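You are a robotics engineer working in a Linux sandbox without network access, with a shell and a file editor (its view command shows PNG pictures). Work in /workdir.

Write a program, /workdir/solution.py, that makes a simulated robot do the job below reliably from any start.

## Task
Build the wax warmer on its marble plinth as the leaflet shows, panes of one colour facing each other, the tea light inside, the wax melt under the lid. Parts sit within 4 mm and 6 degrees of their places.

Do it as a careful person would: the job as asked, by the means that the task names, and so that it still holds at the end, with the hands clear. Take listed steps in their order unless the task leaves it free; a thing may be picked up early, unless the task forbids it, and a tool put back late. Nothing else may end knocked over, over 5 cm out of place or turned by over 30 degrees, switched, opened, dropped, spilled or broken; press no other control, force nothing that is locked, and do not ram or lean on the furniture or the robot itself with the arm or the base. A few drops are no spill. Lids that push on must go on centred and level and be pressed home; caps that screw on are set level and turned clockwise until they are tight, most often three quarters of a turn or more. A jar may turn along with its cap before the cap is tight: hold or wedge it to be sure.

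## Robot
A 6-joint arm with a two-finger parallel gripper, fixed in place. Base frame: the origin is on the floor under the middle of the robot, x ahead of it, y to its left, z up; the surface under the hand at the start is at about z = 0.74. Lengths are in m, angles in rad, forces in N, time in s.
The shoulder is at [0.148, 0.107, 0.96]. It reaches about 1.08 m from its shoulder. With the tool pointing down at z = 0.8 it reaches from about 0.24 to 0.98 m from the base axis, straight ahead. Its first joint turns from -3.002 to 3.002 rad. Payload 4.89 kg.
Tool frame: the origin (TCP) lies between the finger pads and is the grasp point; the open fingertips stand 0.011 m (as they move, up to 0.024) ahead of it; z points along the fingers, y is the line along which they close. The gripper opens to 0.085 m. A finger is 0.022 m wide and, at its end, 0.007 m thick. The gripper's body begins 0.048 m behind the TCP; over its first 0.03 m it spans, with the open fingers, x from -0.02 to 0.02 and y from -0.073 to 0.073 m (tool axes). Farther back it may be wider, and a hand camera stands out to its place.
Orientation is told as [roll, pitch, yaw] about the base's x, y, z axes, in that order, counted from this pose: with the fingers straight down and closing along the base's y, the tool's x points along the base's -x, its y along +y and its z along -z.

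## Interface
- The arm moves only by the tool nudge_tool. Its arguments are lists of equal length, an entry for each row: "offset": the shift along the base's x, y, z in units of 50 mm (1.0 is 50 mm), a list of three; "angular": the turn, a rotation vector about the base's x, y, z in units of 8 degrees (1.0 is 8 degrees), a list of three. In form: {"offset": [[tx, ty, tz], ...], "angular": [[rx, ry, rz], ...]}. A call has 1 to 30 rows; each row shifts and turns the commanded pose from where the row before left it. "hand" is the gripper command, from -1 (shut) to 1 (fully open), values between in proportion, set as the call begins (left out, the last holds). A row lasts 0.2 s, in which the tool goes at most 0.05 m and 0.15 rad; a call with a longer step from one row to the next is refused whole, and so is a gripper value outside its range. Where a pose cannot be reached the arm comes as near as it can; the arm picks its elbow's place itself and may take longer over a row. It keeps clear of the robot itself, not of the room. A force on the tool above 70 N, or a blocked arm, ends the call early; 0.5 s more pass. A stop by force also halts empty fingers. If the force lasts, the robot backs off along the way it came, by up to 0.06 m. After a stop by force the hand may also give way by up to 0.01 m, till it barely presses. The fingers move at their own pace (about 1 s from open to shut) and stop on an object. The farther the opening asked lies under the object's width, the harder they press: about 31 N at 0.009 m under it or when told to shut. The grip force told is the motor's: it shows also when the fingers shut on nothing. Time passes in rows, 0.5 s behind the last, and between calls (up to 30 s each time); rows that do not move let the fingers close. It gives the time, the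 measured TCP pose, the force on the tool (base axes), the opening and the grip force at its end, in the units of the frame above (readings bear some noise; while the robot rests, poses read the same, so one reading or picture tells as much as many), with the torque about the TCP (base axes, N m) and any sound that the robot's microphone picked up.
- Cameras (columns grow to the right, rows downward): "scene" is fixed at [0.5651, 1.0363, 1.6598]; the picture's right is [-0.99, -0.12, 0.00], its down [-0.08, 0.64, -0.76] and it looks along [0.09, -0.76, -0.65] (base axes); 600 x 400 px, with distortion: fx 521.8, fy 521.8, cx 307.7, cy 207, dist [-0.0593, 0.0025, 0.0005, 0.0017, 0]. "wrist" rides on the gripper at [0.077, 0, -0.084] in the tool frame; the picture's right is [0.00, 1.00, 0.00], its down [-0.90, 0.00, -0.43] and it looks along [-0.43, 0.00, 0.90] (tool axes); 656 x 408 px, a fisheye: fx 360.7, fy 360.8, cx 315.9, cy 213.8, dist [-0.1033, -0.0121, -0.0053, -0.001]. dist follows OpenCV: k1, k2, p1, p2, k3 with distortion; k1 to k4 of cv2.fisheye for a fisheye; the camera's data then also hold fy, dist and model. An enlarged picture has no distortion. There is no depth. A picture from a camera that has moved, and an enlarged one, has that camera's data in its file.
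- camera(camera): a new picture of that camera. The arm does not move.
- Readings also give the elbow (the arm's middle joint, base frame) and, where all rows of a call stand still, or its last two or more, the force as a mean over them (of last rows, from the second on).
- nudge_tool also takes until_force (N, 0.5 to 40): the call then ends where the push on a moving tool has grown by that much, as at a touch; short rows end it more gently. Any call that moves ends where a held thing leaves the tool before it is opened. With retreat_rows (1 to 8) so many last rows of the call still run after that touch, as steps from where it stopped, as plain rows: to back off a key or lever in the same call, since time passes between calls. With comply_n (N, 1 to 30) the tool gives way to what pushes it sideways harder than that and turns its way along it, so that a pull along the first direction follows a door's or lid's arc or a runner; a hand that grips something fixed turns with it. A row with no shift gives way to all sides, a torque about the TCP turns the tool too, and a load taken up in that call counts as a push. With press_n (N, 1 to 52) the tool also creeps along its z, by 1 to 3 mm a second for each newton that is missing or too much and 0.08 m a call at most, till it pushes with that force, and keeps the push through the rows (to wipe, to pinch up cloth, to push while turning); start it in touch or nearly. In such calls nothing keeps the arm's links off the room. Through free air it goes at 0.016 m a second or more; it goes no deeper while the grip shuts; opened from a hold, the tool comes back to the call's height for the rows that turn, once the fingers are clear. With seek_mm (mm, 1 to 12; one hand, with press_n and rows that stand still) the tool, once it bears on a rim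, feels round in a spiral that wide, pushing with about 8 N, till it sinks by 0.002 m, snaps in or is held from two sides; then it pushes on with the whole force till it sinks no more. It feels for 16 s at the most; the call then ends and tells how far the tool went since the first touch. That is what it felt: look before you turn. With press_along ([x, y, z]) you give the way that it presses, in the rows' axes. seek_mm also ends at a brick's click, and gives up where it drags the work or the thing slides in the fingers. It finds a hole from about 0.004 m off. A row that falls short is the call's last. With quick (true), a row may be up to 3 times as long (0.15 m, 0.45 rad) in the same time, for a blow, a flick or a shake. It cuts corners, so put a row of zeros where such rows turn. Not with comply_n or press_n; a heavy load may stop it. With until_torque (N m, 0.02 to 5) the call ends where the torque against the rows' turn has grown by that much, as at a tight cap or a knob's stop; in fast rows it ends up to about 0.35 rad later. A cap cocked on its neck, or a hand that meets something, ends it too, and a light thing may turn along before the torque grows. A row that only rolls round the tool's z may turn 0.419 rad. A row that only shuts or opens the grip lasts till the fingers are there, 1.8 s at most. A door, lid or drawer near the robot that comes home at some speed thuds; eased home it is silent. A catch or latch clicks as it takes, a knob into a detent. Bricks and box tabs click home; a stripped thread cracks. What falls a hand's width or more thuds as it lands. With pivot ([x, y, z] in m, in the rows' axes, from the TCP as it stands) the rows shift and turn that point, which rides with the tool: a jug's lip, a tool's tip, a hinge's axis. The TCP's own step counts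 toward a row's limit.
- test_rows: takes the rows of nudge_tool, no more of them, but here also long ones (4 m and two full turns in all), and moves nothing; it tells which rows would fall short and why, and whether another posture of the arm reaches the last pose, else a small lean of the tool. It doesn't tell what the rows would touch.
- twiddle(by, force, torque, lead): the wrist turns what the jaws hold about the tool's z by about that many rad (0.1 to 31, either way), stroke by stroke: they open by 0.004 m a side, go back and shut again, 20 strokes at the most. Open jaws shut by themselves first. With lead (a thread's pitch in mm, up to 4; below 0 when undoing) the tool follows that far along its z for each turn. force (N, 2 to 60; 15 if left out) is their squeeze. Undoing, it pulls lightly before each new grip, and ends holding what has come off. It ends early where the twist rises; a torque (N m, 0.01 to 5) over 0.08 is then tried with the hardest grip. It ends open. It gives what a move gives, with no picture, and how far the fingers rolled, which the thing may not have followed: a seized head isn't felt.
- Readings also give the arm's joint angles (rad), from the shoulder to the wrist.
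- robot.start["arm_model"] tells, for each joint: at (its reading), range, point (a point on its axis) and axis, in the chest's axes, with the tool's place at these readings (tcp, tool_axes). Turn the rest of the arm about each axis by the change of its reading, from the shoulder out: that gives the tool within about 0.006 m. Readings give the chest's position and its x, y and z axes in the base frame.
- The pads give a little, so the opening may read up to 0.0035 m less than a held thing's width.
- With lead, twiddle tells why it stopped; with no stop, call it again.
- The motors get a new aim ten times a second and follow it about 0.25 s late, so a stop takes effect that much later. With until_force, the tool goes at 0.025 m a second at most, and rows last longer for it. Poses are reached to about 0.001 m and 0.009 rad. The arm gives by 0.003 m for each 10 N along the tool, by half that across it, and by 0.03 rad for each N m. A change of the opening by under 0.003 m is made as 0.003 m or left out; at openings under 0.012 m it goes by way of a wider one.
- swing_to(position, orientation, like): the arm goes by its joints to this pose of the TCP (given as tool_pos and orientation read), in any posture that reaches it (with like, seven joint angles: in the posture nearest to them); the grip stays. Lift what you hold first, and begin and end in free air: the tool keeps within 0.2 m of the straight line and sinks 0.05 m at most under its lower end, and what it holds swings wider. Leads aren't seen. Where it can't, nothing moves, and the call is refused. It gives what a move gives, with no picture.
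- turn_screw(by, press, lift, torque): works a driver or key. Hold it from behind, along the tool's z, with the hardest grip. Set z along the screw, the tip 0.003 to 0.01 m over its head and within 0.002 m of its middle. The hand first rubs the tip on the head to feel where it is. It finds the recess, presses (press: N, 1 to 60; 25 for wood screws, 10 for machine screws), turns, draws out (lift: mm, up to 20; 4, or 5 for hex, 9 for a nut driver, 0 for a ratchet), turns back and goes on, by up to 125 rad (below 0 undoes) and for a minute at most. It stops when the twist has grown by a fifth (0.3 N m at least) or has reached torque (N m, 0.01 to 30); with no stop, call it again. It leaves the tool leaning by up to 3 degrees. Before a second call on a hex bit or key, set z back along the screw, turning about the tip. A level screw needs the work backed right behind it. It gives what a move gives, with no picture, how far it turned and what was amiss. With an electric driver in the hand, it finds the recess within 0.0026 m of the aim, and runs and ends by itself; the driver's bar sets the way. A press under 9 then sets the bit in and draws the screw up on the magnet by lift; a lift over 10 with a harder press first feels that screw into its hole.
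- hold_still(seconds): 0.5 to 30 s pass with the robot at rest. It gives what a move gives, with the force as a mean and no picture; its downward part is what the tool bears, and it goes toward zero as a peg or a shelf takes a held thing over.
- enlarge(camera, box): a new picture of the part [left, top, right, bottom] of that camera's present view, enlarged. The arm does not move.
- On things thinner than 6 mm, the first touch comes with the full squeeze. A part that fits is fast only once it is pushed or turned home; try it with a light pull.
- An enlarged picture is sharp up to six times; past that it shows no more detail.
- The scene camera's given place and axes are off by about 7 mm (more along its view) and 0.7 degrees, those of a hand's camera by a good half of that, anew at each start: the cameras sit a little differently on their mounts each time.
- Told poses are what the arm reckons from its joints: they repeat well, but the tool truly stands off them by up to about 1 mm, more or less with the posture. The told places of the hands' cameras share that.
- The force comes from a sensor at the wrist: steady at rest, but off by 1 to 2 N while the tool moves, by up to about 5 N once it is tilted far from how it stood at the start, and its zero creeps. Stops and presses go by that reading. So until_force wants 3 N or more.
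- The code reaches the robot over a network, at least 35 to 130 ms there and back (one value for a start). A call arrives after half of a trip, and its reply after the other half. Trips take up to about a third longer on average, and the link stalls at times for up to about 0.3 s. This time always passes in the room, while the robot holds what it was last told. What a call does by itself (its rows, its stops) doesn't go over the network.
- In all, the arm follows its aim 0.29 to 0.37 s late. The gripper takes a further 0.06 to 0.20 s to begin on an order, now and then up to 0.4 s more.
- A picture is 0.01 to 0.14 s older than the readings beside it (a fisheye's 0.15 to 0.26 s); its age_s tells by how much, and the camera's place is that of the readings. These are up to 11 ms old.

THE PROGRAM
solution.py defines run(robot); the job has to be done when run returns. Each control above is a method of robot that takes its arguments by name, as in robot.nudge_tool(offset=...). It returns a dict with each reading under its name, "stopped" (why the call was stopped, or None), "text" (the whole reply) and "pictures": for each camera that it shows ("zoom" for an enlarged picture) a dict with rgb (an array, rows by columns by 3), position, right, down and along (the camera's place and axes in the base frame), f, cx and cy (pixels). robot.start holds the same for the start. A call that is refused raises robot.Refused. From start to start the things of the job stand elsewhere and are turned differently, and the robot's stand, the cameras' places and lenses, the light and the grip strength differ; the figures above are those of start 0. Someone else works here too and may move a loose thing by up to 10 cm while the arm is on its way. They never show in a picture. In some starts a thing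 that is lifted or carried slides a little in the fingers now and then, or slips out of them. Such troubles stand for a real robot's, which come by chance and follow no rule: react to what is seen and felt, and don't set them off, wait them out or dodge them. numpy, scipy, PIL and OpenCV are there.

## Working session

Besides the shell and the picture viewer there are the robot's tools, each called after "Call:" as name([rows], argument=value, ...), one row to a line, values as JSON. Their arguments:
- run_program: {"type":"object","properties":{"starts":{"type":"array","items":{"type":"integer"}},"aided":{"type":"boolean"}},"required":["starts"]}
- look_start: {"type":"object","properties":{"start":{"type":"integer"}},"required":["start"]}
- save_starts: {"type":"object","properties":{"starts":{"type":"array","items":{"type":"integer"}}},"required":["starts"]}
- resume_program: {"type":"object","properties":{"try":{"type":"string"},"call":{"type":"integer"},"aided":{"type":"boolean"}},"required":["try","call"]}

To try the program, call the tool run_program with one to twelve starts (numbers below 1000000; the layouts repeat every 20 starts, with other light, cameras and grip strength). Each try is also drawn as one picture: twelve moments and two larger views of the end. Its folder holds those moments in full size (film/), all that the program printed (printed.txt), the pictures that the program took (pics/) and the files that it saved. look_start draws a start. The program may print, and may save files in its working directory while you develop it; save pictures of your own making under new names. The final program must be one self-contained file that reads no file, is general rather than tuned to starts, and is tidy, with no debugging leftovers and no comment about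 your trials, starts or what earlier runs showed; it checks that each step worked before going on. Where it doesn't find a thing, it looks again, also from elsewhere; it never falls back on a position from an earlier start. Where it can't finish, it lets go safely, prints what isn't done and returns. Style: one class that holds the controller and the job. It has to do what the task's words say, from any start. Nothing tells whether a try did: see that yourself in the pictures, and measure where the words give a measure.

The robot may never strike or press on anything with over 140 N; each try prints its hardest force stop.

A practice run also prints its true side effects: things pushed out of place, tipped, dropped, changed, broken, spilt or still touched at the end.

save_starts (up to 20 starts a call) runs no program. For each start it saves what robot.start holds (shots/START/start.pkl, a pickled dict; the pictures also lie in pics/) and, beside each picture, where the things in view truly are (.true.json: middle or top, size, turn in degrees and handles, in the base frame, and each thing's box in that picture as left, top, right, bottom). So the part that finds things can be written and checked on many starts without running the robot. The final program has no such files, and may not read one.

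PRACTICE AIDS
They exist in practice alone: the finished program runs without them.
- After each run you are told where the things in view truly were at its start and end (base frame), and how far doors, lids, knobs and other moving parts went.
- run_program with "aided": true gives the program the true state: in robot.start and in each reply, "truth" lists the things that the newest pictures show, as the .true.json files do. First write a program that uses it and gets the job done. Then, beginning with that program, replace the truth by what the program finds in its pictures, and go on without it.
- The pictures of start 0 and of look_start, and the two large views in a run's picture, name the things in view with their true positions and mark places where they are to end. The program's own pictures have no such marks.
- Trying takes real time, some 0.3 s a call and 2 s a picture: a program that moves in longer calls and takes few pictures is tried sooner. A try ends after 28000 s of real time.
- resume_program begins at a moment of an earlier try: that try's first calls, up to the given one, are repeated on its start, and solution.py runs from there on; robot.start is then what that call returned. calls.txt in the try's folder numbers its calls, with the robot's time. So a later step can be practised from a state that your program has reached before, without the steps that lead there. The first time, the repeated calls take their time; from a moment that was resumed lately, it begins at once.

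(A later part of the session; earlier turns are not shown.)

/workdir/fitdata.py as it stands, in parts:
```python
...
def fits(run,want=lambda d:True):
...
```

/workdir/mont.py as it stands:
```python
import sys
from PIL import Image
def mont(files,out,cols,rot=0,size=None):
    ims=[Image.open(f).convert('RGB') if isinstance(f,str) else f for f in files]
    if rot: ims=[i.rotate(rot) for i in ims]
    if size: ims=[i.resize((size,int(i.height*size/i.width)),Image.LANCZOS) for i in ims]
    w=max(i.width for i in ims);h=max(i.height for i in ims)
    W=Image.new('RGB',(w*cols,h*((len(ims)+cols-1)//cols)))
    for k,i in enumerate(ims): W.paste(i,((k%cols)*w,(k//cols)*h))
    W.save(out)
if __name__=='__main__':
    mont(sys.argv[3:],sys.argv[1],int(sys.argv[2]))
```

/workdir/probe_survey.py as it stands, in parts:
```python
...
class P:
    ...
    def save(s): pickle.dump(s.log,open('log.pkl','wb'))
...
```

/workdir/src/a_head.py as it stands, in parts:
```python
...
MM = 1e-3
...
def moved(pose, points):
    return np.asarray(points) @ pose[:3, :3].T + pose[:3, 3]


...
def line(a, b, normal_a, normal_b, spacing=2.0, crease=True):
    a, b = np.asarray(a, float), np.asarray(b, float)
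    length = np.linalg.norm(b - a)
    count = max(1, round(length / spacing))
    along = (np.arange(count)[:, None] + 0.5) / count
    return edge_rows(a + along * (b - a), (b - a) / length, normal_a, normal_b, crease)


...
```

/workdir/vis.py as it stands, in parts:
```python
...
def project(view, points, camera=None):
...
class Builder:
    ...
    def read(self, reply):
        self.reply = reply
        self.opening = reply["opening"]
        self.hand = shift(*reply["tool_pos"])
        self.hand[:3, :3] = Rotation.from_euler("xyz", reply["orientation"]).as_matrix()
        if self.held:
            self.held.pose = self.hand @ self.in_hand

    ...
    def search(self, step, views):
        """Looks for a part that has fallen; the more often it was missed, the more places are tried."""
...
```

```bash
cd /workdir && grep -vE "^ *[0-9.]+ +(set_opening|survey|find|seek)" runs/021_start24/log.txt | sed -n '/DROP/,$p' | sed 's/cpu.*//' | awk '/search/{s=1} /look_for .*tilt/{s=0} !(s&&/fit#/)' | cut -c1-190 | head -48; echo; grep -vE "^ *[0-9.]+ +(fit#|set_opening|survey|find|seek)" runs/021_start23/log.txt | sed -n '/DROP green/,$p' | sed 's/cpu.*//' | grep -E "DROP|TRUTH|choose_grip|measure_hold|RAISES|lower|look_for|drag|travel" | cut -c1-190 | uniq -f1 | head -48
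```

```text
 200.6 DROP orange pane 8 15 [663.4, -51.3, 985.9, -0.2, -0.1, -5.7]
 202.3 put RAISES the orange pane has left the fingers
 202.3 look_for orange pane
 223.7 search orange pane
 236.0   around [618. -73. 755.] 4
 236.0 TRUTH orange pane {(0.516, -0.115, 0.792): (0, -18.0), (0.624, -0.081, 0.741): (90, -6.0)}
 236.0   look_for orange pane ([624.2, -80.3, 741.5, -89.9, 4.5, -4.5], 'tilt 90', None) 
 236.0 approach orange pane
 236.0   choose_grip orange pane (0.08, [0.0, 15.1, 56.9, -52.8, 52.8, 78.3], 'pane stand') 
 261.4   travel [628.9, -48.9, 804.4, -18.3, -16.7, -94.6] 
 261.4   spot orange pane (True, [619.8, -124.1, 741.5, 6.3, 124.3, 124.3]) 
 261.4 take orange pane
 264.5   settle [-0.4, -0.0, -0.0, 0.0, -0.0, 0.1] 
 267.8   feel (False, 'left', [-0.9, 0.5, -0.7], 'F', [-0.5, -0.2, 0.4], [0.06, -0.09, 0.06]) 
 271.6   feel (False, 'left', [-0.8, 0.6, -0.8], 'F', [-0.2, -0.5, -1.0], [0.07, -0.05, 0.02]) 
 271.6 put orange pane
 277.3   travel [486.1, -203.8, 847.7, 63.2, 45.8, -93.6] 
 277.3   fit#73 288 [1, 8, 22, 1, 1, 1] d [0.9, -0.7, -1.2, 0.3, -0.2, -0.0] q 0.93 n 121
 277.3   fit#74 288 [1, 12, 22, 20, 1, 1] d [0.9, -0.9, -1.9, 0.0, -0.2, -0.0] q 0.90 n 122
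 277.3   measure_hold (None, [48.6, -0.9, -36.6, 52.9, -53.2, -78.3]) 
 277.3   fit#75 448 [4.0, 4.0, 0.0, 0.0, 0.0, 1.5] d [0.1, 0.5, 0.0, -0.0, 0.0, -0.2] q 0.72 n 57
 283.7   settle [0.1, -0.7, -0.9, -0.1, 0.2, 0.1] 
 284.8   feel (True, 'left', [-22.2, -0.7, 8.3], 'F', [2.8, 0.7, -1.0], [-0.02, 0.12, 0.32]) 
 285.7   lower orange pane False 
 287.0   travel [486.0, -206.2, 849.7, 63.8, 45.8, -93.3] 
 287.0   fit#76 288 [1, 8, 22, 1, 1, 1] d [-0.4, -0.4, -1.1, -0.3, 0.0, -0.0] q 0.90 n 124
 287.0   fit#77 288 [1, 12, 22, 20, 1, 1] d [-0.4, -0.4, -1.1, -0.3, 0.0, -0.0] q 0.90 n 124
 287.0   measure_hold (None, [49.4, -0.5, -37.4, 52.7, -53.0, -78.5]) 
 287.0   fit#78 448 [4.0, 4.0, 0.0, 0.0, 0.0, 1.5] d [0.5, 0.1, 0.0, -0.0, 0.0, 0.3] q 0.87 n 70
 289.6   settle [0.0, -0.1, 0.3, 0.0, -0.1, 0.0] 
 291.1   feel (True, 'left', [-19.8, -0.3, 8.2], 'F', [2.5, 0.8, -0.3], [-0.1, 0.14, 0.3]) 
 292.2   lower orange pane False 
 293.6   travel [487.0, -206.4, 851.0, 63.1, 46.2, -93.0] 
 293.6   fit#79 288 [1, 8, 22, 1, 1, 1] d [0.3, 0.4, -0.0, 0.1, 0.0, -0.4] q 0.88 n 122
 293.6   fit#80 288 [1, 12, 22, 20, 1, 1] d [0.3, 0.4, -0.0, 0.1, 0.0, -0.4] q 0.88 n 122
 293.6   measure_hold (None, [49.6, -0.9, -37.1, 53.0, -52.9, -78.7]) 
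 293.6   fit#81 448 [4.0, 4.0, 0.0, 0.0, 0.0, 1.5] d [-0.2, -0.4, 0.0, -0.0, -0.0, -0.1] q 0.89 n 71
 299.9 settle RAISES the arm does not reach the place
 299.9 lower RAISES the arm does not reach the place
 299.9 put RAISES the arm does not reach the place
 299.9 set_down
 299.9 put orange pane
 301.3   travel [486.1, -201.0, 839.0, 64.7, 47.2, -92.5] 
 301.3   fit#82 288 [1, 8, 22, 1, 1, 1] d [-0.3, 0.1, -0.0, -0.0, 0.1, 0.1] q 0.93 n 122
 301.3   fit#83 288 [1, 12, 22, 20, 1, 1] d [-0.3, 0.1, -0.0, -0.0, 0.1, 0.1] q 0.93 n 122
 301.3   measure_hold (None, [49.6, -0.6, -37.0, 53.0, -52.9, -78.6]) 
 301.3   fit#84 448 [4.0, 4.0, 0.0, 0.0, 0.0, 1.5] d [0.3, 0.2, 0.0, -0.0, -0.0, 0.0] q 0.81 n 57
 307.5 settle RAISES the arm does not reach the place

 638.4 DROP green pane 4 12 [544.8, -274.4, 985.9, 0.1, -0.1, 44.4]
 640.4 put RAISES the green pane has left the fingers
 640.4 look_for green pane
 675.0 TRUTH green pane {(0.508, -0.263, 0.792): (4, 29.0), (0.588, -0.402, 0.741): (90, 30.0)}
 675.0   look_for green pane ([587.4, -401.6, 741.5, 29.7, -110.3, -110.3], 'tilt 90', None) 
 675.0   choose_grip green pane (0.08, [-0.0, -16.0, 78.0, 40.6, -40.6, 83.2], 'pane stand') 
 699.5   travel [616.5, -452.6, 792.4, 19.7, 34.3, -57.5] 
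 714.2   travel [539.7, -320.4, 869.8, -27.1, -46.7, -56.6] 
 714.2   measure_hold (None, [-51.4, 0.7, -62.5, -40.6, 40.3, -82.5]) 
 720.9   lower green pane False 
 722.3   travel [538.1, -320.3, 870.5, -27.2, -47.0, -57.1] 
 722.3   measure_hold (None, [-51.2, 0.5, -62.3, -40.5, 40.3, -82.4]) 
 728.8   lower green pane True 
 732.9   choose_grip green pane (0.003, [0.0, 0.0, 87.4, 0.0, 0.0, 0.0], 'plinth') 
 741.8   travel [547.3, -335.6, 885.2, 0.0, 0.4, 28.6] 
 759.0   travel [536.0, -96.3, 986.1, -0.2, 0.0, 88.8] 
 759.0   measure_hold (None, [-2.4, 0.3, -77.5, -0.4, -0.1, -1.0]) 
 764.8 settle RAISES the arm does not reach the place
 764.8 lower RAISES the arm does not reach the place
 764.8 put RAISES the arm does not reach the place
 769.0   travel [550.2, -333.7, 864.1, 0.3, 0.8, 30.2] 
 769.0   measure_hold (None, [-8.3, 0.2, -73.9, -0.1, 0.8, -0.4]) 
 774.8 settle RAISES the arm does not reach the place
 774.8 lower RAISES the arm does not reach the place
 774.8 put RAISES the arm does not reach the place
 774.8 set_down RAISES the arm does not reach the place
 776.2   travel [555.9, -326.7, 849.0, 0.5, -0.5, 29.5] 
 776.2   measure_hold (None, [-16.9, -0.3, -73.6, -0.7, 15.1, 0.7]) 
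 784.1   lower green pane False 
 785.5   travel [544.5, -333.1, 866.5, 4.5, -14.7, 28.2] 
 785.5   measure_hold (None, [-25.6, -1.1, -92.0, -1.3, 15.2, 1.4]) 
 793.2   lower green pane False 
 794.5   travel [548.5, -331.6, 886.7, 5.2, -14.5, 27.7] 
 794.5   measure_hold (None, [-34.9, -1.8, -88.5, -1.8, 15.5, 1.9]) 
 802.5   lower green pane False 
 840.1   lower green pane True 
 844.4   choose_grip green pane (0.003, [0.0, 0.0, 87.4, 0.0, 0.0, 0.0], 'plinth') 
 847.9   travel [548.2, -331.3, 885.9, -0.2, 0.2, 29.5] 
 861.9   travel [535.5, -96.2, 986.4, 0.0, 0.3, 88.4] 
 861.9   measure_hold (None, [-26.1, 1.4, -68.3, 0.3, 12.8, -1.1]) 
 868.7   lower green pane False 
 870.0   travel [536.5, -86.2, 969.3, 10.1, -10.5, 89.7] 
 870.0   measure_hold (None, [-32.0, 1.3, -80.4, -0.1, 12.5, 0.3]) 
 886.6   lower green pane False 
 888.0   travel [538.0, -82.0, 982.6, 9.7, -10.0, 88.2] 
 888.0   measure_hold (None, [-32.2, 2.2, -87.8, -0.1, 13.5, 0.5]) 
 901.0   lower green pane False 
 990.9 put RAISES the green pane does not go in
```

```bash
cd /workdir && awk '$1>=714 && $1<=776' runs/021_start23/log.txt | sed 's/cpu.*//' | cut -c1-170
```

```text
 714.2   travel [539.7, -320.4, 869.8, -27.1, -46.7, -56.6] 
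 714.2   fit#191 288 [1, 8, 22, 1, 1, 1] d [-0.7, 1.6, -0.3, 0.1, -0.5, 0.5] q 0.99 n 75
 714.2   fit#192 288 [1, 12, 22, 20, 1, 1] d [-0.7, 1.6, -0.3, 0.1, -0.5, 0.5] q 0.99 n 75
 714.2   measure_hold (None, [-51.4, 0.7, -62.5, -40.6, 40.3, -82.5]) 
 714.2   fit#193 448 [4.0, 4.0, 0.0, 0.0, 0.0, 1.5] d [0.0, 0.0, 0.0, -0.0, 0.0, -0.0] q 0.00 n 0
 718.0   settle [-0.3, 0.1, 0.0, -0.3, -0.0, -0.3] 
 719.7   feel (True, 'left', [16.3, 0.5, 12.9], 'F', [0.6, 0.4, -1.1], [-0.04, -0.01, 0.01]) 
 720.9   lower green pane False 
 722.3   travel [538.1, -320.3, 870.5, -27.2, -47.0, -57.1] 
 722.3   fit#194 288 [1, 8, 22, 1, 1, 1] d [0.2, 0.0, 0.3, 0.1, 0.0, 0.1] q 0.99 n 75
 722.3   fit#195 288 [1, 12, 22, 20, 1, 1] d [0.2, 0.0, 0.3, 0.1, 0.0, 0.1] q 0.99 n 75
 722.3   measure_hold (None, [-51.2, 0.5, -62.3, -40.5, 40.3, -82.4]) 
 722.3   fit#196 448 [4.0, 4.0, 0.0, 0.0, 0.0, 1.5] d [0.0, 0.0, 0.0, -0.0, 0.0, -0.0] q 0.00 n 0
 724.4   settle [0.3, 0.1, 0.2, 0.3, 0.1, 0.2] 
 728.8   feel (True, 'left', [2.6, 0.0, 2.3], 'F', [0.3, 0.4, 1.0], [0.05, 0.01, 0.05]) 
 728.8   lower green pane True 
 730.5   set_opening (0.089, 0.0853, 0.0) 
 732.9 approach green pane
 732.9   choose_grip green pane (0.003, [0.0, 0.0, 87.4, 0.0, 0.0, 0.0], 'plinth') 
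 735.5   set_opening (0.017, 0.0173, 0.1) 
 741.8   travel [547.3, -335.6, 885.2, 0.0, 0.4, 28.6] 
 741.8   fit#197 448 [8, 8, 0, 0, 0, 4] d [0.1, 0.3, 0.0, -0.0, -0.0, 0.1] q 0.91 n 262
 741.8   fit#198 288 [2, 2, 0, 2, 2, 3] d [-0.6, 0.3, -0.0, -0.3, -0.4, 0.2] q 0.93 n 106
 741.8   spot green pane (True, [546.6, -334.7, 748.0, 0.0, 0.0, 29.4]) 
 741.8 take green pane
 747.1   settle [0.1, -0.2, 0.3, 0.2, -0.0, -0.0] 
 750.4   feel (False, 'left', [0.0, 0.2, 0.7], 'F', [-0.3, 0.1, 0.6], [-0.01, -0.02, -0.01]) 
 752.6   set_opening (0, 0.0027, 36.2) 
 755.1   feel (False, 'left', [-0.0, 0.0, 1.0], 'F', [-0.2, -0.2, -0.4], [0.04, -0.01, -0.02]) 
 755.1 put green pane
 759.0   travel [536.0, -96.3, 986.1, -0.2, 0.0, 88.8] 
 759.0   fit#199 288 [8, 1, 22, 1, 1, 1] d [-2.5, 0.3, 10.6, -0.4, -0.1, -1.0] q 0.89 n 115
 759.0   fit#200 288 [12, 1, 22, 1, 20, 1] d [-2.4, 0.3, 10.9, -0.4, -1.1, -0.9] q 0.85 n 115
 759.0   measure_hold (None, [-2.4, 0.3, -77.5, -0.4, -0.1, -1.0]) 
 759.0   fit#201 1554 [4.0, 4.0, 0.0, 0.0, 0.0, 1.5] d [-0.1, 0.6, 0.0, -0.0, -0.0, -0.5] q 0.48 n 528
 764.8 settle RAISES the arm does not reach the place
 764.8 lower RAISES the arm does not reach the place
 764.8 put RAISES the arm does not reach the place
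 764.8 set_down
 764.8 put green pane
 769.0   travel [550.2, -333.7, 864.1, 0.3, 0.8, 30.2] 
 769.0   fit#202 288 [8, 1, 22, 1, 1, 1] d [-5.9, -0.2, 3.5, 0.3, 1.0, 0.6] q 0.82 n 118
 769.0   fit#203 288 [12, 1, 22, 1, 20, 1] d [6.6, -0.5, -10.0, -0.2, -3.5, 0.0] q 0.87 n 87
 769.0   measure_hold (None, [-8.3, 0.2, -73.9, -0.1, 0.8, -0.4]) 
 769.0   fit#204 448 [4.0, 4.0, 0.0, 0.0, 0.0, 1.5] d [-0.3, 0.4, 0.0, -0.0, -0.0, 0.0] q 0.98 n 136
 774.8 settle RAISES the arm does not reach the place
 774.8 lower RAISES the arm does not reach the place
 774.8 put RAISES the arm does not reach the place
 774.8 set_down RAISES the arm does not reach the place
 774.8 set_down
 774.8 put green pane
```

```bash
cd /workdir && python mont.py m.png 3 runs/021_start23/fit19{4,8,9}.jpg runs/021_start23/fit200.jpg runs/021_start22/fit09{5,6}.jpg && python -c "
from PIL import Image
i=Image.open('m.png'); i.resize((1500,int(i.height*1500/i.width))).save('m.png')"
```

```text
(no output)
```

View /workdir/m.png

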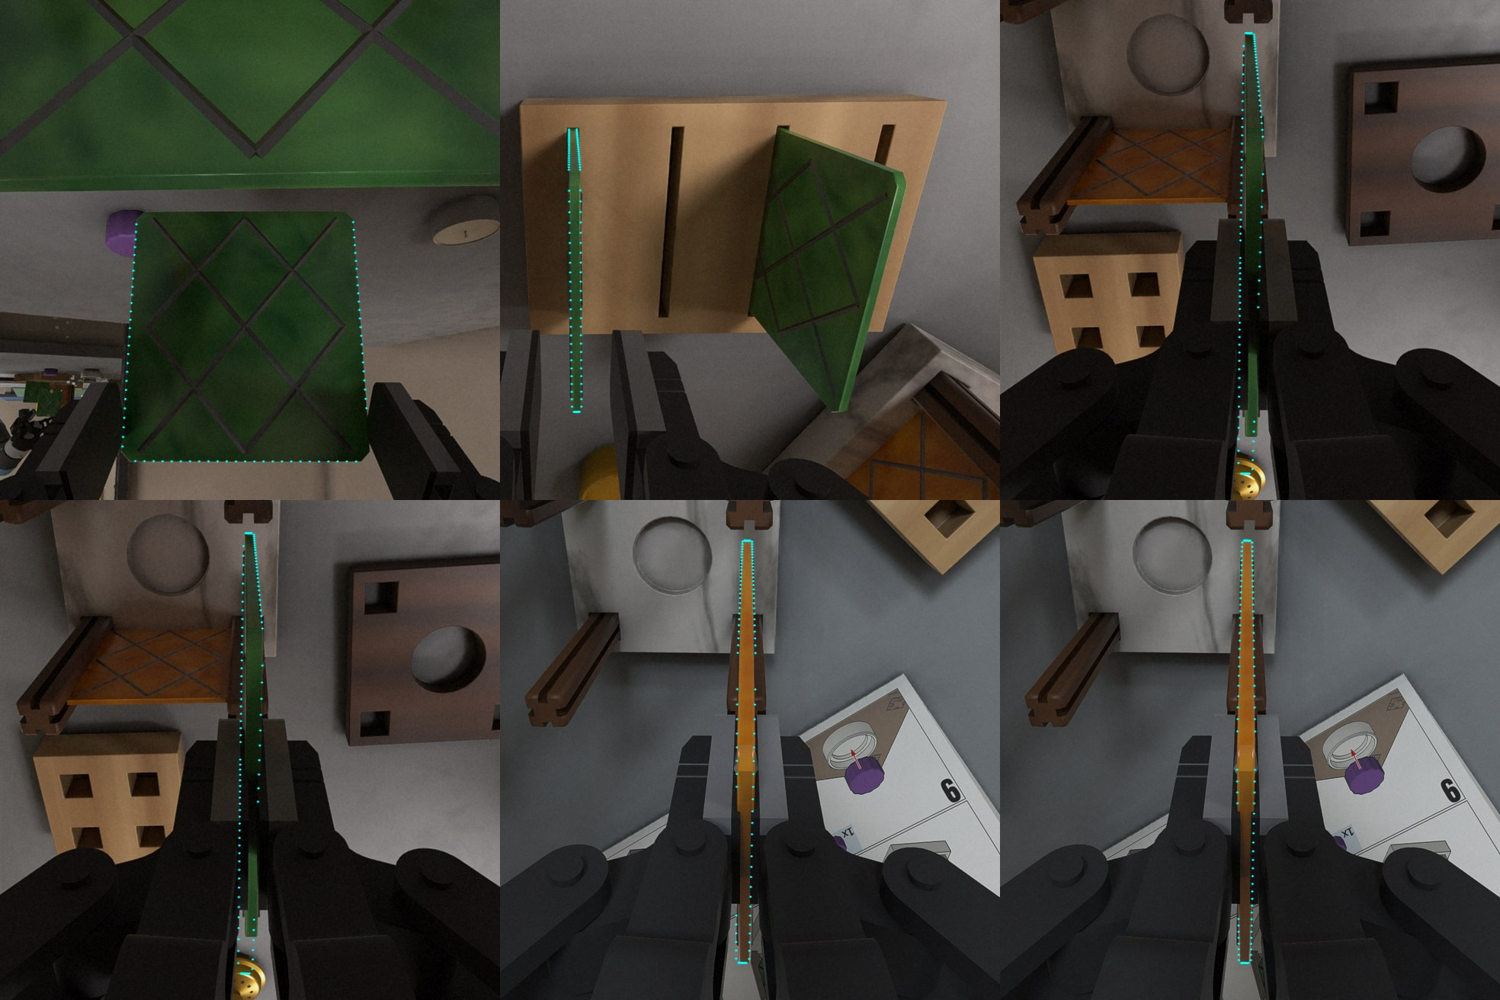

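```bash
cd /workdir && python - <<'EOF'
import glob,re,ast,numpy as np
for f in sorted(glob.glob('runs/*/log.txt')):
    L=open(f).read().split('\n'); cur=None; first=False; grip=''
    for i,l in enumerate(L):
        m=re.match(r'\s*[\d.]+ take (.*)',l)
        if m and 'RAISES' not in l: cur=m.group(1).split()[-1]; first=True
        if 'choose_grip' in l: grip=l
        if 'fit#' in l and ', 20, ' in l and first:
            first=False
            g=lambda l:(ast.literal_eval(re.search(r' d (\[.*?\])',l).group(1)),float(re.search(r'q ([\d.]+)',l).group(1)))
            (d0,q0),(d1,q1)=g(L[i-1]),g(l)
            if (abs(d0[2])>2.5 or abs(d0[0])>3 or abs(d1[4])>4.5) and "None)" not in grip and 'stand' not in grip and 'block' not in grip: print(f[5:16],l.split()[0],l.split()[1],cur,d0,q0,d1,q1)
EOF
```

```text
015_start24 117.6 fit#17 cup [8.5, -0.3, -16.4, 0.0, 0.8, -0.0] 0.47 [3.7, -0.9, -11.4, -0.0, 7.3, 0.0] 0.58
016_start24 188.0 fit#24 light [0.9, -0.3, -2.6, 0.0, 1.6, -0.0] 0.83 [0.2, 0.1, -1.7, -0.0, 3.5, 0.0] 0.81
016_start29 509.8 fit#99 pane [-0.5, -0.8, 4.8, 0.1, -0.0, -0.3] 0.9 [-0.4, -0.6, 5.2, 0.3, -1.1, -0.2] 0.87
017_start52 373.1 fit#71 pane [-0.8, 0.5, -6.6, -0.1, 0.4, 0.4] 0.89 [-0.6, 0.7, -4.5, 0.0, -2.9, 0.7] 0.94
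017_start52 565.1 fit#101 lid [-0.2, 0.0, -3.9, 0.0, -0.3, 0.0] 0.8 [0.2, -0.0, -3.2, -0.0, -2.3, -0.0] 0.8
017_start53 317.3 fit#75 post [0.0, -0.9, -17.3, -0.7, 1.0, -0.1] 0.76 [0.1, -0.9, -17.4, -0.7, 1.0, -0.0] 0.77
017_start53 387.9 fit#88 pane [1.4, 0.4, -7.5, -0.3, -0.7, 0.4] 0.86 [1.4, 0.7, -6.3, -0.0, -2.4, 0.6] 0.89
017_start53 472.9 fit#101 pane [-0.1, 1.1, -4.7, -0.1, 0.3, -0.0] 0.83 [-0.1, 1.1, -4.8, -0.1, 0.5, -0.0] 0.83
017_start56 110.1 fit#22 light [1.0, 0.5, -2.6, -0.0, 1.2, 0.0] 0.85 [0.8, 0.5, -2.4, -0.0, 1.5, 0.0] 0.85
017_start59 175.7 fit#36 post [-0.1, -0.8, -5.0, 0.1, 0.5, 0.4] 0.73 [-0.2, -0.8, -4.8, 0.1, 0.5, 0.3] 0.74
017_start59 362.4 fit#70 pane [1.1, -0.3, -3.2, 0.0, 0.4, -0.3] 0.89 [1.1, -0.1, -3.4, 0.1, 0.8, 0.0] 0.9
017_start60 334.6 fit#63 pane [0.1, 0.0, -3.7, -0.0, 0.2, -0.0] 0.94 [0.0, 0.0, -3.9, -0.1, 0.6, -0.1] 0.94
017_start60 380.3 fit#69 pane [0.7, 0.7, -4.7, -0.0, -0.3, 0.5] 0.92 [0.8, 0.7, -4.1, -0.0, -1.5, 0.5] 0.9
017_start60 470.5 fit#81 frame [-0.6, 1.1, -5.8, -0.6, 0.1, 0.0] 0.84 [-0.5, 1.1, -5.9, -0.6, 0.2, 0.0] 0.84
017_start63 143.9 fit#23 light [0.2, 0.4, -2.6, -0.0, 1.5, 0.0] 0.86 [0.0, 0.4, -2.5, -0.0, 1.7, 0.0] 0.85
018_start20 76.8 fit#17 post [0.1, 0.6, -7.5, 0.3, 0.2, 0.3] 0.71 [0.1, 0.7, -7.4, 0.3, 0.1, 0.3] 0.7
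018_start23 186.0 fit#38 post [0.2, 0.1, -3.6, -0.2, 0.3, -0.3] 0.8 [0.2, 0.1, -3.5, -0.2, 0.3, -0.2] 0.8
018_start25 1018.8 fit#252 pane [0.7, -0.1, -5.7, 0.0, -0.1, -0.3] 0.87 [0.7, -0.1, -5.7, 0.1, -0.2, -0.3] 0.87
020_start20 699.9 fit#291 post [0.8, 0.2, -4.9, 0.1, -0.0, -0.2] 0.78 [0.8, 0.2, -4.9, 0.1, 0.0, -0.2] 0.78
020_start30 286.6 fit#70 post [3.1, -1.7, -6.5, -0.5, -1.2, -1.7] 0.61 [2.8, -1.7, -5.9, -0.5, -2.2, -1.7] 0.61
021_start22 147.6 fit#31 post [-1.3, -0.6, -6.2, -0.2, 0.3, -0.2] 0.8 [-1.3, -0.6, -6.2, -0.2, 0.3, -0.1] 0.78
021_start22 442.1 fit#96 pane [-0.2, -0.4, 6.7, 0.1, 0.9, -0.4] 0.83 [-3.0, -0.2, 7.0, 0.0, 10.7, 0.0] 0.83
021_start23 417.0 fit#118 pane [-0.6, -0.2, 3.0, -0.5, -0.5, -0.9] 0.85 [-0.3, -0.3, 3.1, -0.6, -1.4, -0.9] 0.83
021_start23 759.0 fit#200 pane [-2.5, 0.3, 10.6, -0.4, -0.1, -1.0] 0.89 [-2.4, 0.3, 10.9, -0.4, -1.1, -0.9] 0.85
021_start23 861.9 fit#217 pane [-9.6, 1.8, 15.7, 0.7, 0.0, -1.1] 0.67 [-26.3, 1.4, 20.3, 0.3, 12.8, -1.1] 0.87
```

```bash
cd /workdir && cat fitdata.py; ls runs/021_start23/pics | head -5; ls runs/021_start23/pics | wc -l
```

```text
import glob,pickle,numpy as np
from PIL import Image
from vis import *
N={len(k.edges):n for n,k in KINDS.items()}
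def fits(run,want=lambda d:True):
    D=pickle.load(open(run+'/fits.pkl','rb')); idx={}
    try: idx=pickle.load(open(run+'/idx.pkl','rb'))
    except Exception:
        for f in glob.glob(run+'/pics/*.png'): idx[int(np.array(Image.open(f).convert('RGB')).sum())]=f
        pickle.dump(idx,open(run+'/idx.pkl','wb'))
    for i,d in enumerate(D):
        d['i']=i; d['kind']=N.get(len(d['edges']),str(len(d['edges'])))
        d['at']=([x for x in d['where'] if x in('spot','measure_hold','measure_site','is_seated','calibrate','search')] or [''])[-1]
        if not want(d): continue
        vs=[]
        for v in d['views']:
            w=make_view(dict(rgb=np.array(Image.open(idx[v['key']]).convert('RGB')),right=[1,0,0],down=[0,1,0],along=[0,0,1],position=[0,0,0],f=1,cx=0,cy=0),np.eye(4))
            for k,x in v.items(): setattr(w,k,x)
            vs.append(w)
        d['views']=vs; d['edges']=d['edges'].astype(float)
        yield d
000_scene.json
000_scene.png
000_wrist.json
000_wrist.png
004_wrist.json
324
```

```bash
cd /workdir && cat > t28.py <<'EOF'
from fitdata import *
from mont import mont
ims=[]
for run,ids in (('runs/021_start23',(118,199,216)),('runs/021_start22',(95,115)),('runs/017_start52',(70,)),('runs/017_start53',(87,)),('runs/016_start29',(98,))):
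  for d in fits(run,lambda d:d['i'] in ids or (d['i']+1 in ids and run.endswith('23') and d['i']==117)):
    if d['spread'][4]==20: continue
    v=d['views'][0]; im=v.rgb.copy()
    pts=np.array([(-37,0,0),(-40,0,3),(-40,0,85),(-37,0,88),(37,0,88),(40,0,85),(40,0,3),(37,0,0)])*MM
    px=project(v,moved(d['start'],pts))
    for u,w in px: cv2.line(im,(int(u)+14,int(w)),(int(u)+34,int(w)),(0,255,255),1)
    c=int(px[:,0].mean()); im=im[:,max(0,c-55):c+55]
    ims.append(Image.fromarray(im).resize((220,im.shape[0]*2),Image.LANCZOS)); print(run,d['i'])
mont(ims,'m.png',8)
EOF
python t28.py
```

```text
runs/021_start23 117
runs/021_start23 199
runs/021_start23 216
runs/021_start22 95
runs/021_start22 115
runs/017_start52 70
runs/017_start53 87Traceback (most recent call last):
  File "/workdir/t28.py", line 5, in <module>
    for d in fits(run,lambda d:d['i'] in ids or (d['i']+1 in ids and run.endswith('23') and d['i']==117)):
             ~~~~^^^^^^^^^^^^^^^^^^^^^^^^^^^^^^^^^^^^^^^^^^^^^^^^^^^^^^^^^^^^^^^^^^^^^^^^^^^^^^^^^^^^^^^^
  File "/workdir/fitdata.py", line 6, in fits
    D=pickle.load(open(run+'/fits.pkl','rb')); idx={}
                  ~~~~^^^^^^^^^^^^^^^^^^^^^^
FileNotFoundError: [Errno 2] No such file or directory: 'runs/016_start29/fits.pkl'
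```

View /workdir/m.png

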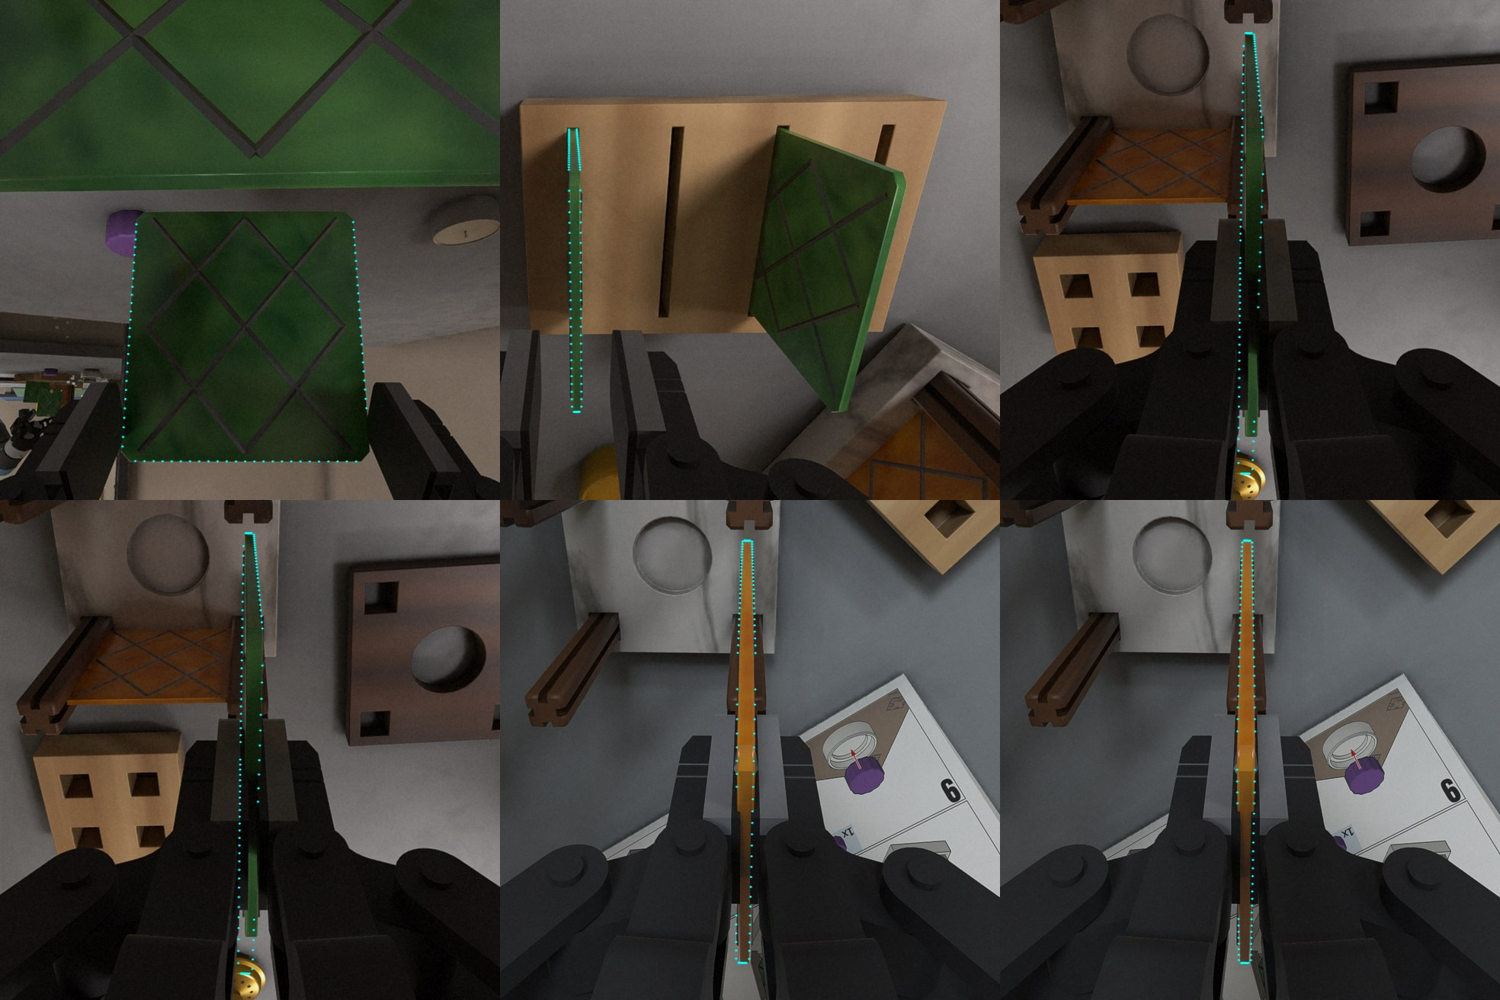

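```bash
cd /workdir && sed -i "s/,('runs\/016_start29',(98,))//" t28.py && python t28.py
```

```text
runs/021_start23 117
runs/021_start23 199
runs/021_start23 216
runs/021_start22 95
runs/021_start22 115
runs/017_start52 70
runs/017_start53 87
```

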